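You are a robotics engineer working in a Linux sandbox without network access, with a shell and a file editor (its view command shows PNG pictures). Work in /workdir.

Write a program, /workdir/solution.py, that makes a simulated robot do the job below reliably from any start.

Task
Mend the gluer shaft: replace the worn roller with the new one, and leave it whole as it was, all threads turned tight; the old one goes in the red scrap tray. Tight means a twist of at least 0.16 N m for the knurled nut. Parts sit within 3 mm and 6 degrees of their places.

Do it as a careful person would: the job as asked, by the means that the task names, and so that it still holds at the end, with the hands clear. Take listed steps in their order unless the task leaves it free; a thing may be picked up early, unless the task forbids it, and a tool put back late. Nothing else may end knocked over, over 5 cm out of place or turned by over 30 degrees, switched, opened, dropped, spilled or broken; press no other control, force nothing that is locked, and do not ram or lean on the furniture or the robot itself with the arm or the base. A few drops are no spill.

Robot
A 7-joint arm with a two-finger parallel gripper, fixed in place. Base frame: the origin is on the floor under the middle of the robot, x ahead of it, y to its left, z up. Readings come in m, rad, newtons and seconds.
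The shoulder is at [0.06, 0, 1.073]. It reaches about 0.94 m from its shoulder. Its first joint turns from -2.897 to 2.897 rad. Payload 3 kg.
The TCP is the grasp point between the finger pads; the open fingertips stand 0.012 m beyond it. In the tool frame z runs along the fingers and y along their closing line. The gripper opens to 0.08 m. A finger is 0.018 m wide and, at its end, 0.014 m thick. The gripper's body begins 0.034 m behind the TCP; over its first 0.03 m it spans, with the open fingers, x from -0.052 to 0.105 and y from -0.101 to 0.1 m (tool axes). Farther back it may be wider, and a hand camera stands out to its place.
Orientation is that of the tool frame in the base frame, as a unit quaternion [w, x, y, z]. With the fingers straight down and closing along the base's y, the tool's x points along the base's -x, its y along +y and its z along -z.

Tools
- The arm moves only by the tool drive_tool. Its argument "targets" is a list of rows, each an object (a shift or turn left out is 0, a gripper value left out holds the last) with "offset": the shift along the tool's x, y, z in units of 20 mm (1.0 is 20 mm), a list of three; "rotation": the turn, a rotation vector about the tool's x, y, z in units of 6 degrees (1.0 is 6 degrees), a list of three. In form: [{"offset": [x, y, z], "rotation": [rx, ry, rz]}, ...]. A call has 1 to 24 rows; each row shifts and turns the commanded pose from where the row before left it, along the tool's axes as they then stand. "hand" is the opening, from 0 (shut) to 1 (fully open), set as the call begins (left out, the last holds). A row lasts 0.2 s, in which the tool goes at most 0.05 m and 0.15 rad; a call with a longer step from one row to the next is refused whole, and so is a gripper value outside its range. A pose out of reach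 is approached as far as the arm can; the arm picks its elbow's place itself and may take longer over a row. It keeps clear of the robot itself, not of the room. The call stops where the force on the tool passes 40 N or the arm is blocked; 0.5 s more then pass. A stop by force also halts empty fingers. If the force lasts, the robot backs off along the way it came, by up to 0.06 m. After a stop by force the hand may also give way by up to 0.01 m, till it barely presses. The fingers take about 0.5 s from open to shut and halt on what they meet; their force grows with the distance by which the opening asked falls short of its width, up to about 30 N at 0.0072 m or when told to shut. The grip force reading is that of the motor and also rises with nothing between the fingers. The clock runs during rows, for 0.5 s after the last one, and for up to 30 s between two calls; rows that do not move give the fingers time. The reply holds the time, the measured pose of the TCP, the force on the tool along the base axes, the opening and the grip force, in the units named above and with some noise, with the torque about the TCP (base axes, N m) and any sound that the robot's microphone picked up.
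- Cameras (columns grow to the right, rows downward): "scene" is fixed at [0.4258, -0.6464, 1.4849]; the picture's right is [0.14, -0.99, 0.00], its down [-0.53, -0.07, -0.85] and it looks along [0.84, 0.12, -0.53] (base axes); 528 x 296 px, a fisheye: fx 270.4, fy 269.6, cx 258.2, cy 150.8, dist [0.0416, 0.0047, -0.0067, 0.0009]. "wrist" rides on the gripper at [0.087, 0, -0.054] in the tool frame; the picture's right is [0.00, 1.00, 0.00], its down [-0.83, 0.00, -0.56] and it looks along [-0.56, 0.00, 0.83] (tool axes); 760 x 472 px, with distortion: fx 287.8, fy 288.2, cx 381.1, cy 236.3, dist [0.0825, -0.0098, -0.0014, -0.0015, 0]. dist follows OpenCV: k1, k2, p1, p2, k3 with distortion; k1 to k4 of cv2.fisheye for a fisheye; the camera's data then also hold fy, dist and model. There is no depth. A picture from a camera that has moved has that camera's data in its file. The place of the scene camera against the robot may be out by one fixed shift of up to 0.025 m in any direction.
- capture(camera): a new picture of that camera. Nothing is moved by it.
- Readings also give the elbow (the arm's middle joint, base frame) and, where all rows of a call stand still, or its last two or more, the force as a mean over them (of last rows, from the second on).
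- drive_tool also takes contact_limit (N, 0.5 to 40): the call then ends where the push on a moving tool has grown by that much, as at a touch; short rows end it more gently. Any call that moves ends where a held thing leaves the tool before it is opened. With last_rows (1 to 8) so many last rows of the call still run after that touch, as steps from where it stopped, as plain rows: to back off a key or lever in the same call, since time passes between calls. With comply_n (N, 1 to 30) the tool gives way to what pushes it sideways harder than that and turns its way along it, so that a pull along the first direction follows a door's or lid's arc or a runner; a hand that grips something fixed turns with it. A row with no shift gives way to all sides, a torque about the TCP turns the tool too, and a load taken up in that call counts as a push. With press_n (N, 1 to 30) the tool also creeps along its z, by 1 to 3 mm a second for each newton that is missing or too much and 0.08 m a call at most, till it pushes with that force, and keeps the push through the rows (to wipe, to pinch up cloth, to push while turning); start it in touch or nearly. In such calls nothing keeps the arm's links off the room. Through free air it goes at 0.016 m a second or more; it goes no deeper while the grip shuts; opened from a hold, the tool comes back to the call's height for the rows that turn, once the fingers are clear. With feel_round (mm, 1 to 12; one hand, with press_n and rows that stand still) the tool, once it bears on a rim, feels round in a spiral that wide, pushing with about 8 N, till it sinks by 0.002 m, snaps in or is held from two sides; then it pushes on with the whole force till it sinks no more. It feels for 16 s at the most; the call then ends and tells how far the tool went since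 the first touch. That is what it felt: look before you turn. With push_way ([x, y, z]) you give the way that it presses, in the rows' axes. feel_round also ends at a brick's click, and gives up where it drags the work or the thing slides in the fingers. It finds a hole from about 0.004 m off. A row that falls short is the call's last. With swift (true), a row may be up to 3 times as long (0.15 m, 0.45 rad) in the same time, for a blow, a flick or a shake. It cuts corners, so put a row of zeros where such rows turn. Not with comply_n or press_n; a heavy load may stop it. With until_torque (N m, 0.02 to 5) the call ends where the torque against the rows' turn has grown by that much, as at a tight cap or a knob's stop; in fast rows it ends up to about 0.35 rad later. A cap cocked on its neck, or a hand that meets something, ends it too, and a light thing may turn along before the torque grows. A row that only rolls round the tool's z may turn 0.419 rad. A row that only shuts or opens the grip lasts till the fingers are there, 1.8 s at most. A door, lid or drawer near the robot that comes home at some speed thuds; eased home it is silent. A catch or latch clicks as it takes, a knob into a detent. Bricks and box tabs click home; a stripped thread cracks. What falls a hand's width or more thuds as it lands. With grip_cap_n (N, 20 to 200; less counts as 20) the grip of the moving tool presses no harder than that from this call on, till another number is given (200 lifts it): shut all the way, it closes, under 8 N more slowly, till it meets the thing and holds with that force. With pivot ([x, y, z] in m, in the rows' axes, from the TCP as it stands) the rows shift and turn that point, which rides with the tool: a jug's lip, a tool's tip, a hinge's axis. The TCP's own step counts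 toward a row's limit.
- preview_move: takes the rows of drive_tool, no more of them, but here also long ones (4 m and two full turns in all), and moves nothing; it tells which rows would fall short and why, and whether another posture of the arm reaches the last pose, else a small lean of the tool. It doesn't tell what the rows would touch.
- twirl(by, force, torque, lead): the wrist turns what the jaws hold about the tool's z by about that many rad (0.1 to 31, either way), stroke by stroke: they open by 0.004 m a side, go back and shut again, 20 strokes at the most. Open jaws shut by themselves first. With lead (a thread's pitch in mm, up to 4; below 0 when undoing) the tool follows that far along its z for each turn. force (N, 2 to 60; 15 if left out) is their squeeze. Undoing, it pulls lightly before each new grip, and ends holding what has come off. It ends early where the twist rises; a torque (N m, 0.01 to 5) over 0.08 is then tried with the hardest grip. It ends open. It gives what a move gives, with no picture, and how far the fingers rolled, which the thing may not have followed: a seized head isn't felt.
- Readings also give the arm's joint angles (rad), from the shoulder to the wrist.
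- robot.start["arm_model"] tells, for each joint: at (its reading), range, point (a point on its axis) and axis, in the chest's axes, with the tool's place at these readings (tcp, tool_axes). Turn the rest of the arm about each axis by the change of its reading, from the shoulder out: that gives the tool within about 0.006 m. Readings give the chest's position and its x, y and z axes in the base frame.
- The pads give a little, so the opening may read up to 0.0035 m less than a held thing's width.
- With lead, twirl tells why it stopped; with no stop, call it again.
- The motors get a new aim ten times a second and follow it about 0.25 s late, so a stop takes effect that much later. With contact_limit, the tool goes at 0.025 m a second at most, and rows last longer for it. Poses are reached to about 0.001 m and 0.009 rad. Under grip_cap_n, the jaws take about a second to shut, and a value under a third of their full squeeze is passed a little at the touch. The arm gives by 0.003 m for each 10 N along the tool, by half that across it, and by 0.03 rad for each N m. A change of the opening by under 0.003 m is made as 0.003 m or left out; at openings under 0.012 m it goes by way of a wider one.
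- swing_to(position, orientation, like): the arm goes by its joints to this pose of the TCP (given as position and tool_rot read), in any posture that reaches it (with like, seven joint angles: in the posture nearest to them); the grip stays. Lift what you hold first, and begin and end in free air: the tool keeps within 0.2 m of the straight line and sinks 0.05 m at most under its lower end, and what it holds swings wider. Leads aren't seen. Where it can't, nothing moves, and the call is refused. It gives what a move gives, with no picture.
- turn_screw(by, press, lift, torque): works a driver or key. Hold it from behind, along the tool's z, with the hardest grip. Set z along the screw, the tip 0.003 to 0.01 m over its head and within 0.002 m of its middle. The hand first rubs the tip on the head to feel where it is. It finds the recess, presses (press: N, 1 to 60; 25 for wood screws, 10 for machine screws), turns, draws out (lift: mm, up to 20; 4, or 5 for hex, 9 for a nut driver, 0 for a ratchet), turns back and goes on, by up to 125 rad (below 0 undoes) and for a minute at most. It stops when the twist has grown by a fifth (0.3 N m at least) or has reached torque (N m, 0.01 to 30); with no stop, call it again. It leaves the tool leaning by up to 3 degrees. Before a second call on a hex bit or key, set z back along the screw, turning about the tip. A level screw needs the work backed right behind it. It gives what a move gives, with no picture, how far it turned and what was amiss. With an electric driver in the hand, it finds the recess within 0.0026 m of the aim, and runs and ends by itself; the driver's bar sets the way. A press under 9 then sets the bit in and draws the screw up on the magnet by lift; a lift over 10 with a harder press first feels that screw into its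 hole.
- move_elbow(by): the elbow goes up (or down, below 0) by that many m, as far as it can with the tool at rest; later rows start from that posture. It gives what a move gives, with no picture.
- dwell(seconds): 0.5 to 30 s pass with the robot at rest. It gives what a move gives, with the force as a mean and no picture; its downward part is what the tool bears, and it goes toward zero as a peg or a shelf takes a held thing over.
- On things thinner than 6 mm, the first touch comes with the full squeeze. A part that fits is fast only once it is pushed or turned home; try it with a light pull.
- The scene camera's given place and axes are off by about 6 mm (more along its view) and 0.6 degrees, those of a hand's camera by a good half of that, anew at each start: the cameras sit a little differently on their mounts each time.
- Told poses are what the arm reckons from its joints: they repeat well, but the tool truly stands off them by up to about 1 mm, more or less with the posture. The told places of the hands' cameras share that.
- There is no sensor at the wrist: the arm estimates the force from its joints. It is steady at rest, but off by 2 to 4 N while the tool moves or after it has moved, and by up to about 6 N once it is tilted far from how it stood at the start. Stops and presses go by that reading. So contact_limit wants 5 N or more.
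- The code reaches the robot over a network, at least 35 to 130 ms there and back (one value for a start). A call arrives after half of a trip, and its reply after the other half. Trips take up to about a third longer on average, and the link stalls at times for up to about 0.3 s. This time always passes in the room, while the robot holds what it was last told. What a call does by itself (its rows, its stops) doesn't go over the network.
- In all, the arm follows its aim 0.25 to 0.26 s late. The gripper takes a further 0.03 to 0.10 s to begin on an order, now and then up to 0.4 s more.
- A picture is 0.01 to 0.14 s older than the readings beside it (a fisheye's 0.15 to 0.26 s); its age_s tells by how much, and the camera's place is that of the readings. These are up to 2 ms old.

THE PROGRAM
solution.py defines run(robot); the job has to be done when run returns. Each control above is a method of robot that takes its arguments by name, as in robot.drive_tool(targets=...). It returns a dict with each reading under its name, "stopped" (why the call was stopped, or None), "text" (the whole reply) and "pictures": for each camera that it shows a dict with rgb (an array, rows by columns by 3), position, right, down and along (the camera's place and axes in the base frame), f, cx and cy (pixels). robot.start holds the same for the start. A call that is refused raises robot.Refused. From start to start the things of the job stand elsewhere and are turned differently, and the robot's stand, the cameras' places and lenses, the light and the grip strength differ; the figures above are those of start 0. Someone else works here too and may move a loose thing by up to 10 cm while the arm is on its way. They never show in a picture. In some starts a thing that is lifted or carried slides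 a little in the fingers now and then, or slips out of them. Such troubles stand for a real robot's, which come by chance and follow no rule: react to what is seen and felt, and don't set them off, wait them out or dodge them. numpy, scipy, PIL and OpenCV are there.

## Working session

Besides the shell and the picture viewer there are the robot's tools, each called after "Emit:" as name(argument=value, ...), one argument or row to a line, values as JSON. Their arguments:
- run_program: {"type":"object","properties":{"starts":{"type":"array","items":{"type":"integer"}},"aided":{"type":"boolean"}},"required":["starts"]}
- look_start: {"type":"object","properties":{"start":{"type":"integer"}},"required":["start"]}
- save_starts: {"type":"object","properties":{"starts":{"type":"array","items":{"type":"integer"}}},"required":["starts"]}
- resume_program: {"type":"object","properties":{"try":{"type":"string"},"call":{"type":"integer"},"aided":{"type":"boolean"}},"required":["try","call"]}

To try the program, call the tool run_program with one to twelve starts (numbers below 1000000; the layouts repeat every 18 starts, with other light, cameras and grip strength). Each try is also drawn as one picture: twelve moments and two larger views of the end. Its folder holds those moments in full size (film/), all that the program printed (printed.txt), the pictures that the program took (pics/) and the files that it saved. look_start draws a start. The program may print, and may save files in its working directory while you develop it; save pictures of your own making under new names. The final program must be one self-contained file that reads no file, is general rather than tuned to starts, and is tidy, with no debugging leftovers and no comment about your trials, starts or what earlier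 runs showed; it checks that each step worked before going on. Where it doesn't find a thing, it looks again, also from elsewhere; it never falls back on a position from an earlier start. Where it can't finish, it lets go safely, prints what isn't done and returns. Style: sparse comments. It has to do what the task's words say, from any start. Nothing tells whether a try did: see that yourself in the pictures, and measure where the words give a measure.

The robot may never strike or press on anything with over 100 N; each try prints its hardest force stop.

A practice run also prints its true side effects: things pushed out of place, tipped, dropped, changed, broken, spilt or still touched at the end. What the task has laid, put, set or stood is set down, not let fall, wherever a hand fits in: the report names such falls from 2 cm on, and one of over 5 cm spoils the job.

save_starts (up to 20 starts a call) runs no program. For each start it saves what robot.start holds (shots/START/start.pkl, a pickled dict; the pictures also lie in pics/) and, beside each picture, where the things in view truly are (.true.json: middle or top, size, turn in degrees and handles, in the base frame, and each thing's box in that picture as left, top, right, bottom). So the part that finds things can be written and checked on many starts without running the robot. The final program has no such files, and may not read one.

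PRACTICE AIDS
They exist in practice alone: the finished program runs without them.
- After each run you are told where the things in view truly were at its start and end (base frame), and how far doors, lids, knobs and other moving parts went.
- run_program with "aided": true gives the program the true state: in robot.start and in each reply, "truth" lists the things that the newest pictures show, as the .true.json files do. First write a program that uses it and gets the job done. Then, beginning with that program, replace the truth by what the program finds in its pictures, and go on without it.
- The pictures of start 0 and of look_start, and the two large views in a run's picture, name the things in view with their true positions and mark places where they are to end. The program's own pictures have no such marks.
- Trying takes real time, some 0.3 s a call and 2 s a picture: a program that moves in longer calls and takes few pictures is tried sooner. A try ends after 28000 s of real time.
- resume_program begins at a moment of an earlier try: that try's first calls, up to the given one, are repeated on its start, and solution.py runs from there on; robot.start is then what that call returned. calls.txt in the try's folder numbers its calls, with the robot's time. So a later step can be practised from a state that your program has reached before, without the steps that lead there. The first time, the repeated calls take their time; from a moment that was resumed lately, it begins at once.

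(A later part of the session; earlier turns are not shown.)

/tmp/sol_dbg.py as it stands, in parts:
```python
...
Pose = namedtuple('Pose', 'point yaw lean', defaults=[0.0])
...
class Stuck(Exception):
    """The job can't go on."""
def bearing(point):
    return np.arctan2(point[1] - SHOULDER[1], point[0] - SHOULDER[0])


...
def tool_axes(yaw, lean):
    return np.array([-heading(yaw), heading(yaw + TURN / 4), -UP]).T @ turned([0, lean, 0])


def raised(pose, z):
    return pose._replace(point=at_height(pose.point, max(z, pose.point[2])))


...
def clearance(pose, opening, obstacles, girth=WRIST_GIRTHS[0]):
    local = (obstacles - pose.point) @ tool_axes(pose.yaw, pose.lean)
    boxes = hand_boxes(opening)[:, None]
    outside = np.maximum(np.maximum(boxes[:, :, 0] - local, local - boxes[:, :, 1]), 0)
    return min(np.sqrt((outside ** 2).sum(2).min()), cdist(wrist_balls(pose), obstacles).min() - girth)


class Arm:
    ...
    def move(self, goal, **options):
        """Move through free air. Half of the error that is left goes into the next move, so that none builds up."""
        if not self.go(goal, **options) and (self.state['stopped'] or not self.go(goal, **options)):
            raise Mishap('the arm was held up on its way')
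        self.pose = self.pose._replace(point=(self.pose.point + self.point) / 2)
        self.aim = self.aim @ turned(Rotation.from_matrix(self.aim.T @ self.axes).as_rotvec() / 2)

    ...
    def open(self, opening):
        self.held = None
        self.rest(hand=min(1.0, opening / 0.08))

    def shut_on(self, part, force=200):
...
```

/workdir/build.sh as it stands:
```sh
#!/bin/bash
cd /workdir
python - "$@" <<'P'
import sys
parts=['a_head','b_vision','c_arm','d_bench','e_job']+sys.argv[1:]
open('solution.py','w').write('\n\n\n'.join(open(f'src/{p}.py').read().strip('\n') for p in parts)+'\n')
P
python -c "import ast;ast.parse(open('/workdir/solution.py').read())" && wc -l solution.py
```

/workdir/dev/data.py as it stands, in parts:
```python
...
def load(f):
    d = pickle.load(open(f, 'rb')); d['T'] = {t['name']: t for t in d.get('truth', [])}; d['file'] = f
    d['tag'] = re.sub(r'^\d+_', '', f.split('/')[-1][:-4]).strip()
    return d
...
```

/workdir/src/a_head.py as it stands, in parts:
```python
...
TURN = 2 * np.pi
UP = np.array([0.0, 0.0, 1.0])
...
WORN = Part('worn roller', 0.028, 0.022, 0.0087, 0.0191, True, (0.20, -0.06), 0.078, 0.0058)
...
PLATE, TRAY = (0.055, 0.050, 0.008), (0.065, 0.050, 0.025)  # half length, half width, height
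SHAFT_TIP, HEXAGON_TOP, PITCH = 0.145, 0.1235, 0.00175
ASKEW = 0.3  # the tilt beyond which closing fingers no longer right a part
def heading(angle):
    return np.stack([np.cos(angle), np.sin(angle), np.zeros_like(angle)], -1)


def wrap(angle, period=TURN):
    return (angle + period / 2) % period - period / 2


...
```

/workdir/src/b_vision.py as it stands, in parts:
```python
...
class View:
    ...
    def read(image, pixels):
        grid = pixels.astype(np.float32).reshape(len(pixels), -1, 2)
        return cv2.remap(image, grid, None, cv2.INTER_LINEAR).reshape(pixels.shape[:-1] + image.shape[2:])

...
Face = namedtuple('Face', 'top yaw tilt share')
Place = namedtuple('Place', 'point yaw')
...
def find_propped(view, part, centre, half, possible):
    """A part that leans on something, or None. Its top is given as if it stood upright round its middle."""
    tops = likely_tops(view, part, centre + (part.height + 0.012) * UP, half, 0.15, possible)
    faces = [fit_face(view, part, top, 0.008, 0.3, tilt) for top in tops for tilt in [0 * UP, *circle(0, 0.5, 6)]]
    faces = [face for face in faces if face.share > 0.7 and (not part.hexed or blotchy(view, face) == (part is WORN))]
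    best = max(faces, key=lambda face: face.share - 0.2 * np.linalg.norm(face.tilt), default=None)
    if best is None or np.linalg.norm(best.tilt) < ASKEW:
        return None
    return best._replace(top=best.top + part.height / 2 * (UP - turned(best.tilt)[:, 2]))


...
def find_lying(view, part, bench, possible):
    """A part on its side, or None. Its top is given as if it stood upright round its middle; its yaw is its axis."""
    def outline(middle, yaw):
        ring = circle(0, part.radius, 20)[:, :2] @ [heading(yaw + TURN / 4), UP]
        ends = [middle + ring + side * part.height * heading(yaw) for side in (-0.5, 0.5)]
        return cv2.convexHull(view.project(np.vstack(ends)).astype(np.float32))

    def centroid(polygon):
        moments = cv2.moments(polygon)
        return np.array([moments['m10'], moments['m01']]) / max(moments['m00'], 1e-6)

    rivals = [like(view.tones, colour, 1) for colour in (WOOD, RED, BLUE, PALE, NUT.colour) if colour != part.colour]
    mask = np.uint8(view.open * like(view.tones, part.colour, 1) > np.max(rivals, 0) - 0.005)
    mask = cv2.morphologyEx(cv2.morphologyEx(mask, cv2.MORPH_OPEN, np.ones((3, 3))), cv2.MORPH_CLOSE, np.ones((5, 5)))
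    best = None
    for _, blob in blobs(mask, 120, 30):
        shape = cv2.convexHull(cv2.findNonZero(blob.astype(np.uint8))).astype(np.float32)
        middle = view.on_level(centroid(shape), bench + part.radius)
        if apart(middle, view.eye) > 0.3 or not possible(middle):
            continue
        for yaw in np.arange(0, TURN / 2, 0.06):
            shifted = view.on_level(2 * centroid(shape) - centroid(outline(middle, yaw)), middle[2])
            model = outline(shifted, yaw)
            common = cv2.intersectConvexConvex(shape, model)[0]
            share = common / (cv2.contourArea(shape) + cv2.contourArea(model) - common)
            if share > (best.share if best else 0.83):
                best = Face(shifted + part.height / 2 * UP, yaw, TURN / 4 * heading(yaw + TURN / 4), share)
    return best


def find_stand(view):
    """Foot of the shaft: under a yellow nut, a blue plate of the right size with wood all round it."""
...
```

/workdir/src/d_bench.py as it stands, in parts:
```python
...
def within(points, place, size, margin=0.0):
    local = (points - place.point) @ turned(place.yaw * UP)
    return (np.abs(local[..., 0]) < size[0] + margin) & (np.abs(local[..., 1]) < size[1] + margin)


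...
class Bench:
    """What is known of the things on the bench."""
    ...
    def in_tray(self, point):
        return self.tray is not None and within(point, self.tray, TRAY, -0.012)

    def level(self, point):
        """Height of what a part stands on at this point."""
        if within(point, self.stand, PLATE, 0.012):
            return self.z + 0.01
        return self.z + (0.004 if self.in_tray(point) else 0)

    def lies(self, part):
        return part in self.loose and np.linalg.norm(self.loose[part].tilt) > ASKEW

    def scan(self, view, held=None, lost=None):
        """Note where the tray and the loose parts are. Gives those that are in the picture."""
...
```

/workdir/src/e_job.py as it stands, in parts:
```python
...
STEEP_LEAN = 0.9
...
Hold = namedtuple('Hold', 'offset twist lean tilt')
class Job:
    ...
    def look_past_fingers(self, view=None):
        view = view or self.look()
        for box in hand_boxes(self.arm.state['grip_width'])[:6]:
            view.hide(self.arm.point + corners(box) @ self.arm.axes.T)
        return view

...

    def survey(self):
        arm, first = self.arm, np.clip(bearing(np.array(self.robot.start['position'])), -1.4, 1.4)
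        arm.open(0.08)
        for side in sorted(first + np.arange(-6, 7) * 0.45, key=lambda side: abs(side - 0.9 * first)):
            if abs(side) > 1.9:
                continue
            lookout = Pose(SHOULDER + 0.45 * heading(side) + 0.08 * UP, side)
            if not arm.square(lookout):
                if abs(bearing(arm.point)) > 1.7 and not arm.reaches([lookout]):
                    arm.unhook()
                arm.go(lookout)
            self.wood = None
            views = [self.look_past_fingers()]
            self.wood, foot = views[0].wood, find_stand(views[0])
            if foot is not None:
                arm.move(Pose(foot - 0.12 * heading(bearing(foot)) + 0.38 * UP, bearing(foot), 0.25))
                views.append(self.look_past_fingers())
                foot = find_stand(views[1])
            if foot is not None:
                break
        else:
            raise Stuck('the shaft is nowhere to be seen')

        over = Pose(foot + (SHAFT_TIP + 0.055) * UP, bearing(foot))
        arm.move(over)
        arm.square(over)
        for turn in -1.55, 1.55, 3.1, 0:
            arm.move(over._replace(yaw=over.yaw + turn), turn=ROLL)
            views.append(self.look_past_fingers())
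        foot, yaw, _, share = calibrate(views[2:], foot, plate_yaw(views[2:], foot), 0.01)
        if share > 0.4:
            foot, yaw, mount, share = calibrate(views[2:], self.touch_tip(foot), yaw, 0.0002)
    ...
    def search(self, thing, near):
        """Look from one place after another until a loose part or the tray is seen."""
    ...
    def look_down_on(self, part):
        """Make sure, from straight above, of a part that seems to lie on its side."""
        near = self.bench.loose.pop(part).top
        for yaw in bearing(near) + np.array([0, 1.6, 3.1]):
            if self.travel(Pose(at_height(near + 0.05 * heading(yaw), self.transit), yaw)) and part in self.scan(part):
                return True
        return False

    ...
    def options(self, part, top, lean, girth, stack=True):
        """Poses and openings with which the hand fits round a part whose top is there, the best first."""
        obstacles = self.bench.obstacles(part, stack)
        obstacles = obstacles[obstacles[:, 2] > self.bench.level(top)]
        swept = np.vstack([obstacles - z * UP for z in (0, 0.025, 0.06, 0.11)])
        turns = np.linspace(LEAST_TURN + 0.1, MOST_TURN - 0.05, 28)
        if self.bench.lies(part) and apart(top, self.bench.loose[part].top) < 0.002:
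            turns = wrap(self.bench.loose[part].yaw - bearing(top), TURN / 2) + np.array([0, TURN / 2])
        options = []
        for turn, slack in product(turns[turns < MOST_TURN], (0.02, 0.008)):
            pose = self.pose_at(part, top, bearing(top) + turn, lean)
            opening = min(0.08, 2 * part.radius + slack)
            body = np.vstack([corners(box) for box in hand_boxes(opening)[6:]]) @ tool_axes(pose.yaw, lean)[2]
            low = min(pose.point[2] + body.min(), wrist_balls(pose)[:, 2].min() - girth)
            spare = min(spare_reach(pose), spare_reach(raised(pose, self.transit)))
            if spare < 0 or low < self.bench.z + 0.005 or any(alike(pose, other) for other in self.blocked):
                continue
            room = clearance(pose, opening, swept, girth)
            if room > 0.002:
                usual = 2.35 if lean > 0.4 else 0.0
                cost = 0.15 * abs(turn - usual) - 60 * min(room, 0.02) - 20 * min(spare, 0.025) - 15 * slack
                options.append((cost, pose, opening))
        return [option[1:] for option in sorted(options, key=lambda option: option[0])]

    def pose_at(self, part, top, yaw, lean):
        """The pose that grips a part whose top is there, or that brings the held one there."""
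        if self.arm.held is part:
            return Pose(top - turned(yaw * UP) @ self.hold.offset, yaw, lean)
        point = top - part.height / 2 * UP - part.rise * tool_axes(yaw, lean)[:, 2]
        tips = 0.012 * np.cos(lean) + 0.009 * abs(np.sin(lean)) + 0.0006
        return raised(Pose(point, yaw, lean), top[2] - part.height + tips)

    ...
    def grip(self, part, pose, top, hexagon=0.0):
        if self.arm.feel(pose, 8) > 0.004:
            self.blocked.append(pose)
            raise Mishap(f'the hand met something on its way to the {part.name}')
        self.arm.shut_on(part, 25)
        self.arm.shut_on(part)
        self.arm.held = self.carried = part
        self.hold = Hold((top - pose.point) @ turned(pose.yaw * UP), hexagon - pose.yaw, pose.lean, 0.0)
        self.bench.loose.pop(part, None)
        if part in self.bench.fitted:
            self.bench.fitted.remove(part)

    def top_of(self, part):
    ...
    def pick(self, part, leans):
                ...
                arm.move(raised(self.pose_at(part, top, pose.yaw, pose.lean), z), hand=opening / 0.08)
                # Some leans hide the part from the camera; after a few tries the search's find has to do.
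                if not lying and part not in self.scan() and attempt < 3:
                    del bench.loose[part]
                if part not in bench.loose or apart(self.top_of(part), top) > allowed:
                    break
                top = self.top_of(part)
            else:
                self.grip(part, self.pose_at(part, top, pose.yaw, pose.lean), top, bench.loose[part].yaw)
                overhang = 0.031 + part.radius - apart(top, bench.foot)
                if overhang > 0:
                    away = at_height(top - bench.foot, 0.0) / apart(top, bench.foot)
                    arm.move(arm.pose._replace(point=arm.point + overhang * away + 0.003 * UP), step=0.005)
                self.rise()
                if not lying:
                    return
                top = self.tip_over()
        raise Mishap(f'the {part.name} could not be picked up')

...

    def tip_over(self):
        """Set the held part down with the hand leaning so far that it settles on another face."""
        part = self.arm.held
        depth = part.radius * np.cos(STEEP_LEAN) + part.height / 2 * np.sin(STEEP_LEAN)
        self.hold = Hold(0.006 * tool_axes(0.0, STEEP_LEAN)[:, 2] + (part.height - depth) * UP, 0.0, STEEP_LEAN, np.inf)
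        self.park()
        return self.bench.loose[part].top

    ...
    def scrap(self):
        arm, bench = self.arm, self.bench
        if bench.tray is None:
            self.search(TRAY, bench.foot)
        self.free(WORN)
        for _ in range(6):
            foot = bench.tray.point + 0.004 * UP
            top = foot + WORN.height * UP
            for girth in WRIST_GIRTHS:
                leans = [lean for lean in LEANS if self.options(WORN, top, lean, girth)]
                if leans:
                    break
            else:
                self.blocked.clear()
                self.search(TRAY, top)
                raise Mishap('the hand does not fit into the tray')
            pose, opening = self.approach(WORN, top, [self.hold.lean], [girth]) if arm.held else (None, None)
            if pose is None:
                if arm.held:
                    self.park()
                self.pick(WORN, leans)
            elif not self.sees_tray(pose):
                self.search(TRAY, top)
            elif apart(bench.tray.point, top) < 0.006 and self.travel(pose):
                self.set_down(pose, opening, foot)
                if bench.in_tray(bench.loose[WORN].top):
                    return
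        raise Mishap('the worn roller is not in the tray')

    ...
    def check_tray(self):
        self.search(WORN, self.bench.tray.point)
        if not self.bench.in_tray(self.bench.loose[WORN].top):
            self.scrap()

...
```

```bash
cd /workdir; python - <<'E'
def sub(p, a, b, n=1):
    s=open(p).read(); assert s.count(a)==n, (p, a, s.count(a)); open(p,'w').write(s.replace(a,b))
A,B,C,D,E=[f'src/{n}.py' for n in ('a_head','b_vision','c_arm','d_bench','e_job')]
sub(B,'''    if best is None or np.linalg.norm(best.tilt) < ASKEW:
        return None''','''    if best is None or np.linalg.norm(best.tilt) < ASKEW or best.top[2] < centre[2] + part.height:
        return None''')
sub(B,'''"""A part on its side, or None. Its top is given as if it stood upright round its middle; its yaw is its axis."""''',
 '''"""A part on its side, or None. Its top is given as if it stood upright round its middle."""''')
sub(B,"best = Face(shifted + part.height / 2 * UP, yaw, TURN / 4","best = Face(shifted + part.height / 2 * UP, 0.0, TURN / 4")
sub(D,'''    def level(self, point):''','''    def scrapped(self):
        """Whether the worn roller rests flat on the tray's floor."""
        return not self.lies(WORN) and within(self.loose[WORN].top, self.tray, TRAY, 0.004 - WORN.radius)

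    def level(self, point):''')
sub(E,'''            turns = wrap(self.bench.loose[part].yaw - bearing(top), TURN / 2) + np.array([0, TURN / 2])
''','''            x, y, _ = self.bench.loose[part].tilt
            turns = wrap(np.arctan2(-x, y) - bearing(top), TURN / 2) + np.array([0, TURN / 2])
''')
sub(E,"            if room > 0.002:\n","            if room > 0.002 and clearance(pose, 2 * part.radius, obstacles, girth) > 0.001:\n")
sub(E,'''        self.arm.shut_on(part, 25)
        self.arm.shut_on(part)
''','''        self.bench.loose.pop(part, None)
        self.arm.shut_on(part, 25)
        self.arm.shut_on(part)
''')
sub(E,'''pose.lean, 0.0)
        self.bench.loose.pop(part, None)
''','''pose.lean, 0.0)
''')
sub(E,'''                self.grip(part, self.pose_at(part, top, pose.yaw, pose.lean), top, bench.loose[part].yaw)
''','''                face = bench.loose[part]
                self.grip(part, self.pose_at(part, top, pose.yaw, pose.lean), top, face.yaw)
''')
sub(E,'''                top = self.tip_over()
''','''                tilt = np.linalg.norm(face.tilt)
                top = self.tip_over() if tilt > 1 else self.tip_over(pose.lean, tilt)
''')
sub(E,'''    def tip_over(self):
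        """Set the held part down with the hand leaning so far that it settles on another face."""
        part = self.arm.held
        depth = part.radius * np.cos(STEEP_LEAN) + part.height / 2 * np.sin(STEEP_LEAN)
        self.hold = Hold(0.006 * tool_axes(0.0, STEEP_LEAN)[:, 2] + (part.height - depth) * UP, 0.0, STEEP_LEAN, np.inf)
''','''    def tip_over(self, lean=STEEP_LEAN, tilt=TURN / 4 - STEEP_LEAN):
        """Set the held part down on its edge, at the tilt that it has with this lean, to settle on a face."""
        part = self.arm.held
        depth = part.radius * np.sin(tilt) + part.height / 2 * np.cos(tilt)
        self.hold = Hold(0.006 * tool_axes(0.0, lean)[:, 2] + (part.height - depth) * UP, 0.0, lean, np.inf)
''')
sub(E,'''                if bench.in_tray(bench.loose[WORN].top):
''','''                if bench.scrapped():
''')
sub(E,'''        if not self.bench.in_tray(self.bench.loose[WORN].top):
            self.scrap()''','''        if not self.bench.scrapped():
            self.scrap()''')
sub(E,'''    def survey(self):
        arm, first = self.arm, np.clip(bearing(np.array(self.robot.start['position'])), -1.4, 1.4)
        arm.open(0.08)
''','''    def spot_stand(self):
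        """Look round for the stand. Gives its foot and two pictures of it from afar."""
        arm, first = self.arm, np.clip(bearing(np.array(self.robot.start['position'])), -1.4, 1.4)
        arm.open(0.08)
''')
sub(E,'''            views = [self.look_past_fingers()]
            self.wood, foot = views[0].wood, find_stand(views[0])
            if foot is not None:
                arm.move(Pose(foot - 0.12 * heading(bearing(foot)) + 0.38 * UP, bearing(foot), 0.25))
                views.append(self.look_past_fingers())
                foot = find_stand(views[1])
            if foot is not None:
                break
        else:
            raise Stuck('the shaft is nowhere to be seen')

        over = Pose(''','''            far = self.look_past_fingers()
            self.wood, guess = far.wood, find_stand(far)
            for back, lean in [] if guess is None else [(0.12, 0.25), (0.2, 0.0), (0.08, 0.0)]:
                arm.move(Pose(guess - back * heading(bearing(guess)) + 0.38 * UP, bearing(guess), lean))
                near = self.look_past_fingers()
                foot = find_stand(near)
                if foot is not None:
                    return foot, [far, near]
        raise Stuck('the shaft is nowhere to be seen')

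    def survey(self):
        arm, (foot, views) = self.arm, self.spot_stand()
        over = Pose(''')
sub(E,'''        """Make sure, from straight above, of a part that seems to lie on its side."""''','''        """Make sure, from straight above, of a part that seems not to be upright."""''')
E
sed -i "s/^_wrap('find_lying'.*/&\n_wrap('find_propped', lambda r, v, p, *a: r and f'{p.name} {r.top} tilt {np.degrees(r.tilt).round()} share {r.share:.2f} {_err(r, p)}')/" src/z_debug.py
grep -n "def in_tray" -A3 src/d_bench.py; grep -n "def top_of" -A8 src/e_job.py; ./build.sh z_debug; grep -n "INJECT" -A3 runs/050_start154/log.txt | cut -c1-120 | sed -n 5,12p; grep -n "INJECT" -A3 runs/050_start160/log.txt | cut -c1-120 | head -5; cat src/z_resume_nut.py
```

```text
50:    def in_tray(self, point):
51-        return self.tray is not None and within(point, self.tray, TRAY, -0.012)
52-
53-    def scrapped(self):
281:    def top_of(self, part):
282-        top = self.bench.loose[part].top
283-        if self.bench.lies(part):
284-            return top - (part.rise - 0.007) * UP
285-        level = self.bench.level(top) + part.height
286-        return top if top[2] > level + 0.005 else at_height(top, level)
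287-
288-    def pick(self, part, leans):
289-        """Lift a part off the bench, with one of these leans if the hand fits so."""
1497 solution.py
--
155:INJECT worn roller [0.5207 0.3309 0.9293] lean 0.73 foot dist 0.244
156-#132 221.6 scrap.sees_tray.travel._go2 n=2 {'hand': 0.775} p=[0.4779, 0.3045, 0.9299] F=[-0.2, 1.3, 1.4] Tz=-0.02 w=
157->>> Trying again: the worn roller slipped out of the fingers (injected).
158-#133 223.8 recover.rest n=8  p=[0.4783, 0.3052, 0.9301] F=[0.1, 1.2, 1.1] Tz=0.0 w=0.0616 g=0.0 q=[0.304, 0.136, 0.2
--
660:INJECT spacer sleeve [0.2919 0.6328 0.9308] lean 0.0 foot dist 0.144
661-#492 680.9 refit.thread_on.over_shaft.travel._go2 n=2 {'hand': 0.475} p=[0.3499, 0.5907, 0.9302] F=[-1.9, 0.3, 2.6] 
159:INJECT worn roller [0.3071 0.5022 0.9293] lean 0.73 foot dist 0.219
160-#131 217.6 scrap._ap.approach.travel._go2 n=1 {'hand': 0.775} p=[0.3131, 0.4929, 0.9294] F=[-2.0, 1.1, 3.6] Tz=-0.06
161->>> Trying again: the worn roller slipped out of the fingers (injected).
162-#132 219.8 recover.rest n=8  p=[0.3131, 0.4929, 0.9294] F=[-1.8, 1.1, 3.5] Tz=-0.07 w=0.0622 g=0.0 q=[1.37, 0.29, -0
--
_ji = Job.__init__
def _ji2(self, robot):
    _ji(self, robot)
    def pre():
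        self.arm.open(0.07); self.arm.move(raised(self.arm.pose, 0.96)); self.survey(); self.bench.fitted = [NEW, SLEEVE, NUT]
    self.todo = [('pre', pre)] + self.todo[6:]
Job.__init__ = _ji2
```

```bash
cd /workdir; grep -n "calibrate\|find_card" runs/050_start154/log.txt | cut -c1-300; cat > dev/mkresume.py <<'E'
import sys, re, glob, pickle, numpy as np
run, fitted, step = sys.argv[1:4]
log=open(run+'/log.txt').read()
cal=[l for l in log.split('\n') if ' calibrate ' in l][-1]
yaw=float(re.search(r'\]\), (?:np.float64\()?(-?[\d.]+)',cal).group(1))
card=[l for l in log.split('\n') if ' find_card ' in l][-1]
m=re.search(r'array\(\[(.*?)\]\), yaw=(?:np.float64\()?(-?[\d.]+)',card)
card=f'Place(np.array([{m.group(1)}]), {m.group(2)})' if m else 'None'
j=pickle.load(open(glob.glob(run+'/12_*.pkl')[0],'rb'))['job']
open('src/z_res.py','w').write(f'''_ji = Job.__init__
def _ji2(self, robot):
    _ji(self, robot)
    def pre():
        arm = self.arm; foot = np.array({j['foot'].tolist()}); self.wood = np.float32({j['wood'].tolist()}); self.mount = np.array({j['mount'].tolist()})
        arm.open(0.08); arm.move(raised(arm.pose, 1.0)); views = []
        for back, lean in (0.25, 0.0), (0.12, 0.25):
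            arm.move(Pose(foot - back * heading(bearing(foot)) + 0.38 * UP, bearing(foot), lean)); views.append(self.look_past_fingers())
        self.bench = Bench(Place(foot, {yaw}), {card}, views); self.bench.fitted = [{fitted}]
        self.transit, self.lowest = foot[2] + SHAFT_TIP + 0.045, foot[2] + SHAFT_TIP - 0.032
        for view in views: self.bench.scan(view)
        self.bench.loose.pop(WORN, None)
    self.todo = [('pre', pre)] + self.todo[{step}]
Job.__init__ = _ji2
''' if ':' in step else '')
E
python dev/mkresume.py runs/050_start154 "" 3:4; cat src/z_res.py; ./build.sh z_debug z_res; sed -n 130,136p runs/050_start154/calls.txt | cut -c1-150
```

```text
18:      calibrate (array([0.408 , 0.5473, 0.7459]), np.float64(2.351160074075981), array([ 0.0007, -0.0008, -0.0062, -0.0051,  0.0046,  0.0036]), np.float64(0.8351648351648352)) true [0.407, 0.548, 0.793] (0.2s)
25:      calibrate (array([0.408 , 0.5473, 0.7404]), np.float64(2.3517468537036588), array([ 0.0007, -0.0038, -0.0016, -0.0049,  0.0046,  0.0035]), np.float64(0.8358862144420132)) true [0.407, 0.548, 0.793] (0.2s)
26:      find_card Place(point=array([0.554 , 0.748 , 0.7404]), yaw=np.float64(0.78)) (0.5s)
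_ji = Job.__init__
def _ji2(self, robot):
    _ji(self, robot)
    def pre():
        arm = self.arm; foot = np.array([0.4079602402681813, 0.547294289238073, 0.7404113105958775]); self.wood = np.float32([4.782636642456055, 4.6319098472595215, 4.345272064208984]); self.mount = np.array([0.0006828749358600019, -0.00383113557262116, -0.00159036357589128, -0.004921595933783255, 0.004600151722993246, 0.003547349580005915])
        arm.open(0.08); arm.move(raised(arm.pose, 1.0)); views = []
        for back, lean in (0.25, 0.0), (0.12, 0.25):
            arm.move(Pose(foot - back * heading(bearing(foot)) + 0.38 * UP, bearing(foot), lean)); views.append(self.look_past_fingers())
        self.bench = Bench(Place(foot, 2.3517468537036588), Place(np.array([0.554 , 0.748 , 0.7404]), 0.78), views); self.bench.fitted = []
        self.transit, self.lowest = foot[2] + SHAFT_TIP + 0.045, foot[2] + SHAFT_TIP - 0.032
        for view in views: self.bench.scan(view)
        self.bench.loose.pop(WORN, None)
    self.todo = [('pre', pre)] + self.todo[3:4]
Job.__init__ = _ji2
1513 solution.py
130 219.8 s preview_move
131 220.6 s drive_tool
132 221.6 s drive_tool
133 223.8 s drive_tool
134 224.6 s drive_tool
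135 227.1 s drive_tool
136 227.2 s preview_move
```

Emit:
resume_program(
  try="050_start154",
  call=134,
  aided=true,
)

```text
start 154: the program ran to its end; ended at 304 s after 51 calls; force stops 0; side effects: shaft worn was dropped, not set down; picture: runs/051_start154/film.png
truly, at the start (base frame, m): belt roller middle [0.407, 0.548, 0.793], turned -45.0 degrees; new roller middle [0.575, 0.588, 0.751], turned 100.0 degrees; long spacer sleeve middle [0.407, 0.548, 0.853], turned -45.0 degrees; knurled nut middle [0.407, 0.548, 0.874], turned -45.0 degrees; worn roller middle [0.407, 0.548, 0.829], turned -45.0 degrees; red scrap tray top [0.544, 0.349, 0.744], turned -41.0 degrees; scrap tray middle [0.544, 0.349, 0.752], turned -41.0 degrees
truly, at the end (base frame, m): shaft collar middle [0.407, 0.548, 0.776], turned -45.0 degrees; belt roller middle [0.407, 0.548, 0.793], turned -45.0 degrees; short spacer sleeve middle [0.407, 0.548, 0.811], turned -45.0 degrees; new roller middle [0.575, 0.588, 0.751], turned 100.0 degrees; worn roller middle [0.548, 0.347, 0.755], turned -116.0 degrees; red scrap tray top [0.545, 0.348, 0.744], turned -41.0 degrees; scrap tray middle [0.545, 0.348, 0.752], turned -41.0 degrees
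The new roller is on the shaft, the nut is tight and the worn roller is in the scrap tray.
```

```bash
cd /workdir; sed 's/q=\[[^]]*\]//' runs/051_start154/log.txt | cut -c1-200 | sed -n '12,90p'
```

```text
      find_standing new roller [0.5787 0.5874 0.7624] share 0.41 err [ 3.7 -0.6  0.4] yaw -5.8 truetilt 0 (0.2s)
      find_tray [0.5475 0.3471 0.7404] -41.1 true [0.545, 0.348, 0.752] (0.0s)
      find_standing knurled nut [0.2451 0.4734 0.7544] share 0.81 err [ 2.1 -0.6  0.4] yaw 0.0 truetilt 0 (0.2s)
      find_standing spacer sleeve [0.2639 0.6546 0.7664] share 0.51 err [ 1.9 -0.4  0.4] yaw -0.0 truetilt 0 (0.3s)
      find_standing worn roller [0.583  0.3577 0.7624] share 0.53 err [  9.   -7.3 -17.6] yaw -22.8 truetilt 147 (0.2s)
      find_standing worn roller [0.5804 0.358  0.7664] share 0.52 err [  6.4  -7.  -13.6] yaw -22.6 truetilt 147 (0.0s)
      find_standing new roller [0.5786 0.5867 0.7624] share 0.67 err [ 3.6 -1.3  0.4] yaw 4.5 truetilt 0 (0.2s)
#7 237.9 scrap.pick.search.open.rest n=1 {'hand': 1.0} p=[0.3442, 0.4463, 1.1197] F=[0.3, -0.7, -0.7] Tz=0.14 w=0.0795 g=0.1   
#9 239.5 scrap.pick.search.travel n=4  p=[0.3119, 0.396, 0.9909] F=[-0.1, -0.3, 2.2] Tz=0.04 w=0.0795 g=0.1   
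#10 SHOT 3 scrap.pick.search.scan.look
      find_tray [0.5459 0.3462 0.7404] -41.4 true [0.545, 0.348, 0.752] (0.0s)
      find_standing knurled nut [0.2446 0.4734 0.7544] share 0.76 err [ 1.6 -0.6  0.4] yaw -0.0 truetilt 0 (0.3s)
      find_standing spacer sleeve [0.2634 0.655  0.7664] share 0.39 err [ 1.4 -0.   0.4] yaw -0.0 truetilt 0 (0.4s)
      find_propped worn roller [0.5772 0.3634 0.7796] tilt [ 24. -23.   0.] share 0.93 err [ 3.2 -1.6 -0.4] yaw -10.9 truetilt 147 (1.0s)
      find_propped worn roller [0.577  0.3634 0.7797] tilt [ 25. -23.   0.] share 0.92 err [ 3.  -1.6 -0.3] yaw -11.3 truetilt 147 (0.3s)
      find_standing new roller [0.5784 0.5871 0.7624] share 0.60 err [ 3.4 -0.9  0.4] yaw -3.4 truetilt 0 (0.2s)
#12 244.5 scrap.pick.search.look_down_on.travel n=8  p=[0.6184, 0.3917, 0.931] F=[0.0, 0.8, 1.0] Tz=0.21 w=0.0795 g=0.1   
#13 SHOT 4 scrap.pick.search.look_down_on.scan.look
      find_tray [0.5455 0.3467 0.7404] -41.1 true [0.545, 0.348, 0.752] (0.0s)
      find_standing worn roller [0.5737 0.3608 0.7624] share 0.59 err [ -0.3  -4.2 -17.6] yaw -7.4 truetilt 147 (0.1s)
      find_propped worn roller [0.5753 0.3638 0.7798] tilt [ 25. -22.   0.] share 0.93 err [ 1.3 -1.2 -0.2] yaw -5.7 truetilt 147 (0.8s)
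      find_standing worn roller [0.5732 0.3605 0.7664] share 0.55 err [ -0.8  -4.5 -13.6] yaw -6.3 truetilt 147 (0.1s)
      find_propped worn roller [0.5753 0.3638 0.78  ] tilt [ 25. -22.   0.] share 0.92 err [ 1.3 -1.2 -0. ] yaw -5.5 truetilt 147 (0.3s)
      find_standing new roller [0.5766 0.5867 0.7624] share 0.76 err [ 1.6 -1.3  0.4] yaw -0.5 truetilt 0 (0.1s)
#15 247.6 scrap.pick._ap.approach.travel n=2  p=[0.5751, 0.3636, 0.9303] F=[-0.5, 0.8, 0.8] Tz=-0.03 w=0.0795 g=0.1   
      approach worn roller [0.5753 0.3638 0.7812] turn 0.23 lean 0.0 open 0.064 room 0.0038 spare 0.162
#16 248.9 scrap.pick n=1 {'hand': 0.8} p=[0.5748, 0.3639, 0.9303] F=[-0.1, 0.7, 0.9] Tz=-0.01 w=0.0636 g=0.1   
#17 250.2 scrap.pick n=3 {'hand': 0.8} p=[0.575, 0.3637, 0.8157] F=[-0.4, 0.5, 0.1] Tz=0.07 w=0.0636 g=0.1   
#18 254.8 scrap.pick.grip.feel n=20 {'contact_limit': 8} p=[0.5752, 0.3635, 0.7763] F=[0.0, -0.5, 1.7] Tz=0.27 w=0.0636 g=0.1   
#19 255.9 scrap.pick.grip.shut_on.rest n=1 {'hand': 0.0, 'grip_cap_n': 25} p=[0.5752, 0.3635, 0.7764] F=[0.1, -0.5, 1.7] Tz=0.28 w=0.0554 g=22.1   
#20 256.7 scrap.pick.grip.shut_on.rest n=1 {'hand': 0.0, 'grip_cap_n': 200} p=[0.5752, 0.3635, 0.7764] F=[0.0, -0.6, 1.6] Tz=0.28 w=0.0552 g=28.4   
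#21 258.5 scrap.pick.rise n=6  p=[0.5753, 0.3632, 0.9299] F=[-0.6, -0.5, 0.0] Tz=0.01 w=0.0552 g=28.9   
#23 260.8 scrap.pick.tip_over.park._ap.approach.travel n=6  p=[0.352, 0.375, 0.9301] F=[0.0, -0.1, -0.3] Tz=0.06 w=0.0552 g=28.5   
      approach worn roller [0.3523 0.3761 0.7624] turn 0.02 lean 0.0 open 0.076 room 0.0489 spare 0.312
#24 SHOT 5 scrap.pick.tip_over.park.scan.look
      find_tray [0.5462 0.3463 0.7404] -41.4 true [0.545, 0.348, 0.752] (0.0s)
      find_standing knurled nut [0.2441 0.474  0.7544] share 0.79 err [ 1.1 -0.   0.4] yaw -0.0 truetilt 0 (0.3s)
#25 263.0 scrap.pick.tip_over.park.set_down n=4  p=[0.3526, 0.3757, 0.8034] F=[-1.1, -0.1, 1.0] Tz=0.06 w=0.0552 g=29.2   
#26 267.4 scrap.pick.tip_over.park.set_down.feel n=18 {'contact_limit': 7} p=[0.3529, 0.3764, 0.7721] F=[0.5, 0.2, 2.4] Tz=-0.03 w=0.0552 g=28.6  STOP stopped in row 18: the force on the tool changed 
#27 268.4 scrap.pick.tip_over.park.set_down.open.rest n=1 {'hand': 0.95} p=[0.3529, 0.3764, 0.7721] F=[0.1, 0.0, 2.1] Tz=-0.04 w=0.0762 g=0.1   
#28 270.2 scrap.pick.tip_over.park.set_down.rise n=6  p=[0.3524, 0.3762, 0.9308] F=[0.0, 0.5, 1.6] Tz=0.1 w=0.0762 g=0.0   
#29 SHOT 6 scrap.pick.tip_over.park.set_down.scan.look
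      find_tray [0.5459 0.3459 0.7404] -41.4 true [0.545, 0.348, 0.752] (0.0s)
      find_standing knurled nut [0.2443 0.4734 0.7544] share 0.77 err [ 1.3 -0.6  0.4] yaw -0.0 truetilt 0 (0.3s)
      find_standing worn roller [0.3618 0.3857 0.7624] share 0.91 err [ 0.8 -1.3  0.4] yaw 1.0 truetilt 180 (0.1s)
      find_standing new roller [0.5783 0.5875 0.7624] share 0.55 err [ 3.3 -0.5  0.4] yaw -0.9 truetilt 0 (0.1s)
#31 272.5 scrap.pick._ap.approach.travel n=1  p=[0.3616, 0.3854, 0.9303] F=[0.3, 0.1, 0.3] Tz=0.15 w=0.0762 g=0.1   
      approach worn roller [0.3618 0.3857 0.7624] turn 0.02 lean 0.0 open 0.076 room 0.0311 spare 0.296
#32 273.3 scrap.pick n=1 {'hand': 0.95} p=[0.3614, 0.3855, 0.9302] F=[0.3, -0.3, 0.3] Tz=0.13 w=0.0762 g=0.0   
#33 SHOT 7 scrap.pick.scan.look
      find_tray [0.5461 0.346  0.7404] -41.4 true [0.545, 0.348, 0.752] (0.0s)
      find_standing knurled nut [0.2446 0.4735 0.7544] share 0.84 err [ 1.6 -0.5  0.4] yaw -0.0 truetilt 0 (0.3s)
      find_standing worn roller [0.3621 0.3858 0.7624] share 0.89 err [ 1.1 -1.2  0.4] yaw 0.9 truetilt 180 (0.1s)
      find_standing new roller [0.5786 0.5875 0.7624] share 0.60 err [ 3.6 -0.5  0.4] yaw -1.1 truetilt 0 (0.1s)
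#34 275.8 scrap.pick n=4 {'hand': 0.95} p=[0.3622, 0.3856, 0.7968] F=[-0.7, 1.2, 1.6] Tz=0.1 w=0.0762 g=0.1   
#35 SHOT 8 scrap.pick.scan.look
      find_standing knurled nut [0.2441 0.4735 0.7544] share 0.35 err [ 1.1 -0.5  0.4] yaw -0.0 truetilt 0 (0.1s)
      find_standing worn roller [0.3616 0.3856 0.7626] share 0.90 err [ 0.6 -1.4  0.6] yaw 0.7 truetilt 180 (0.1s)
#36 280.8 scrap.pick.grip.feel n=20 {'contact_limit': 8} p=[0.3628, 0.3856, 0.7576] F=[-0.8, -0.1, 1.5] Tz=0.1 w=0.0762 g=0.0   
#37 282.2 scrap.pick.grip.shut_on.rest n=1 {'hand': 0.0, 'grip_cap_n': 25} p=[0.3624, 0.3854, 0.7578] F=[-1.8, -0.3, 1.1] Tz=0.03 w=0.0554 g=23.0   
#38 283.6 scrap.pick.grip.shut_on.rest n=1 {'hand': 0.0, 'grip_cap_n': 200} p=[0.3624, 0.3854, 0.7578] F=[-1.2, -0.4, 0.9] Tz=0.03 w=0.0552 g=29.4   
#39 285.4 scrap.pick.rise n=6  p=[0.3616, 0.3853, 0.9306] F=[-1.6, 0.0, 0.7] Tz=0.11 w=0.0552 g=28.5   
#41 290.3 scrap._ap.approach.travel n=5  p=[0.5463, 0.3462, 0.9309] F=[-1.6, 0.2, -1.4] Tz=0.04 w=0.0552 g=28.3   
      approach worn roller [0.5461 0.346  0.7664] turn -0.34 lean 0.0 open 0.076 room 0.0094 spare 0.193
#43 SHOT 9 scrap.sees_tray.scan.look
      find_held worn roller [0.5453 0.3463 0.9364] tilt [-0.2 -0.4] share 0.94 err [ 0.3 -0.7  1.4] yaw -0.0 truetilt 180 (0.1s)
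      find_tray [0.5463 0.3466 0.7404] -41.1 true [0.545, 0.348, 0.752] (0.0s)
      find_standing new roller [0.5772 0.5871 0.7624] share 0.69 err [ 2.2 -0.9  0.4] yaw 1.0 truetilt 0 (0.1s)
#45 293.3 scrap.set_down n=4  p=[0.5482, 0.3458, 0.7956] F=[-0.3, -0.7, 0.7] Tz=0.24 w=0.0552 g=28.8   
#46 297.6 scrap.set_down.feel n=18 {'contact_limit': 7} p=[0.5488, 0.3459, 0.7617] F=[-2.5, 0.2, 5.4] Tz=0.2 w=0.0552 g=28.7   
#47 299.8 scrap.set_down.open.rest n=1 {'hand': 0.95} p=[0.5485, 0.3459, 0.7609] F=[-1.5, 0.5, 1.7] Tz=0.18 w=0.0762 g=0.1   
#48 301.6 scrap.set_down.rise n=6  p=[0.5474, 0.3456, 0.93] F=[1.0, 1.1, -1.0] Tz=0.05 w=0.0762 g=0.0   
#49 SHOT 10 scrap.set_down.scan.look
      find_tray [0.5463 0.3469 0.7404] -41.2 true [0.545, 0.348, 0.752] (0.0s)
      find_standing worn roller [0.5507 0.3458 0.7624] share 0.91 err [ 2.7 -1.2 -3.6] yaw -0.1 truetilt 180 (0.1s)
      find_standing worn roller [0.5491 0.3454 0.7664] share 0.88 err [ 1.1 -1.6  0.4] yaw -1.7 truetilt 180 (0.1s)
      find_standing new roller [0.577  0.5869 0.7624] share 0.77 err [ 2.  -1.1  0.4] yaw -0.5 truetilt 0 (0.1s)
#50 303.5 finish.open.rest n=1 {'hand': 1.0} p=[0.5476, 0.3459, 0.9299] F=[1.0, 1.2, -0.7] Tz=0.08 w=0.0801 g=0.1   
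#51 304.4 finish n=1  p=[0.5477, 0.3455, 0.9599] F=[0.0, 0.2, 0.1] Tz=0.06 w=0.0801 g=0.1   
```

```bash
cd /workdir; python dev/mkresume.py runs/050_start160 "" 3:4; ./build.sh z_debug z_res; sed -n 130,134p runs/050_start160/calls.txt
```

```text
1513 solution.py
130 216.3 s drive_tool
131 217.6 s drive_tool
132 219.8 s drive_tool
133 220.5 s drive_tool
134 222.9 s drive_tool
```

Emit:
resume_program(
  try="050_start160",
  call=133,
  aided=true,
)

```text
start 160: the program ran to its end; ended at 318 s after 68 calls; force stops 0; side effects: shaft worn was dropped, not set down; picture: runs/052_start160/film.png
truly, at the start (base frame, m): belt roller middle [0.194, 0.689, 0.793], turned -45.0 degrees; new roller middle [0.283, 0.622, 0.751], turned 31.0 degrees; long spacer sleeve middle [0.194, 0.689, 0.853], turned -45.0 degrees; knurled nut middle [0.194, 0.689, 0.874], turned -45.0 degrees; worn roller middle [0.194, 0.689, 0.829], turned -45.0 degrees; red scrap tray top [0.325, 0.48, 0.744], turned 47.0 degrees; scrap tray middle [0.325, 0.48, 0.752], turned 47.0 degrees
truly, at the end (base frame, m): shaft collar middle [0.194, 0.689, 0.776], turned -45.0 degrees; belt roller middle [0.194, 0.69, 0.793], turned -45.0 degrees; short spacer sleeve middle [0.194, 0.689, 0.811], turned -45.0 degrees; new roller middle [0.283, 0.622, 0.751], turned 31.0 degrees; long spacer sleeve middle [0.139, 0.519, 0.753], turned -42.0 degrees; knurled nut middle [0.03, 0.616, 0.747], turned 90.0 degrees; worn roller middle [0.322, 0.482, 0.755], turned -128.0 degrees; red scrap tray top [0.323, 0.482, 0.744], turned 47.0 degrees; scrap tray middle [0.323, 0.482, 0.752], turned 47.0 degrees; leaflet middle [0.366, 0.869, 0.873], turned -32.0 degrees
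Trying again: the worn roller slipped out of the fingers.
The new roller is on the shaft, the nut is tight and the worn roller is in the scrap tray.
```

```bash
cd /workdir; grep "find_propped\|>>>\|approach w\|shut_on" runs/052_start160/log.txt | sed 's/q=\[[^]]*\]//' | cut -c1-200; ./build.sh z_debug z_drop
```

```text
      find_propped worn roller [0.3127 0.5028 0.7758] tilt [17. 18.  0.] share 0.97 err [ 0.7  0.8 -1.2] yaw 2.8 truetilt 24 (0.4s)
      find_propped worn roller [0.3128 0.5028 0.7756] tilt [17. 18.  0.] share 0.97 err [ 0.8  0.8 -1.4] yaw 2.7 truetilt 24 (0.3s)
      find_propped worn roller [0.3123 0.5023 0.776 ] tilt [16. 18.  0.] share 0.95 err [ 0.3  0.3 -1. ] yaw 3.1 truetilt 24 (0.4s)
      find_propped worn roller [0.3122 0.5023 0.7761] tilt [16. 18.  0.] share 0.97 err [ 0.2  0.3 -0.9] yaw 3.0 truetilt 24 (0.3s)
      approach worn roller [0.3122 0.5023 0.7773] turn 1.29 lean 0.0 open 0.064 room 0.0069 spare 0.229
#19 249.1 scrap.pick.grip.shut_on.rest n=1 {'hand': 0.0, 'grip_cap_n': 25} p=[0.3123, 0.5022, 0.7723] F=[0.6, 0.2, 0.8] Tz=-0.08 w=0.0555 g=25.0   
#20 249.9 scrap.pick.grip.shut_on.rest n=1 {'hand': 0.0, 'grip_cap_n': 200} p=[0.3123, 0.5022, 0.7723] F=[0.4, 0.2, 0.9] Tz=-0.08 w=0.0555 g=24.7   
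      approach worn roller [-0.0461  0.69    0.7621] turn 0.02 lean 0.0 open 0.076 room 0.0552 spare 0.094
      approach worn roller [-0.0476  0.6971  0.7621] turn 0.02 lean 0.0 open 0.076 room 0.0457 spare 0.085
#37 275.6 scrap.pick.grip.shut_on.rest n=1 {'hand': 0.0, 'grip_cap_n': 25} p=[-0.0471, 0.6972, 0.7568] F=[1.7, 1.9, 0.6] Tz=-0.08 w=0.0556 g=25.1   
#38 276.3 scrap.pick.grip.shut_on.rest n=1 {'hand': 0.0, 'grip_cap_n': 200} p=[-0.0471, 0.6972, 0.7568] F=[2.0, 1.8, 0.6] Tz=-0.06 w=0.0556 g=24.9   
>>> Trying again: the worn roller slipped out of the fingers.
      approach worn roller [-0.0478  0.6978  0.7621] turn 0.02 lean 0.0 open 0.076 room 0.0459 spare 0.084
#54 299.0 scrap.pick.grip.shut_on.rest n=1 {'hand': 0.0, 'grip_cap_n': 25} p=[-0.0486, 0.6975, 0.757] F=[1.4, 1.4, 0.6] Tz=-0.03 w=0.0554 g=25.3   
#55 299.7 scrap.pick.grip.shut_on.rest n=1 {'hand': 0.0, 'grip_cap_n': 200} p=[-0.0486, 0.6975, 0.757] F=[1.1, 1.4, 0.5] Tz=-0.02 w=0.0554 g=25.2   
      approach worn roller [0.3227 0.4818 0.7661] turn 0.74 lean 0.0 open 0.076 room 0.0090 spare 0.239
>>> The new roller is on the shaft, the nut is tight and the worn roller is in the scrap tray.
1518 solution.py
```

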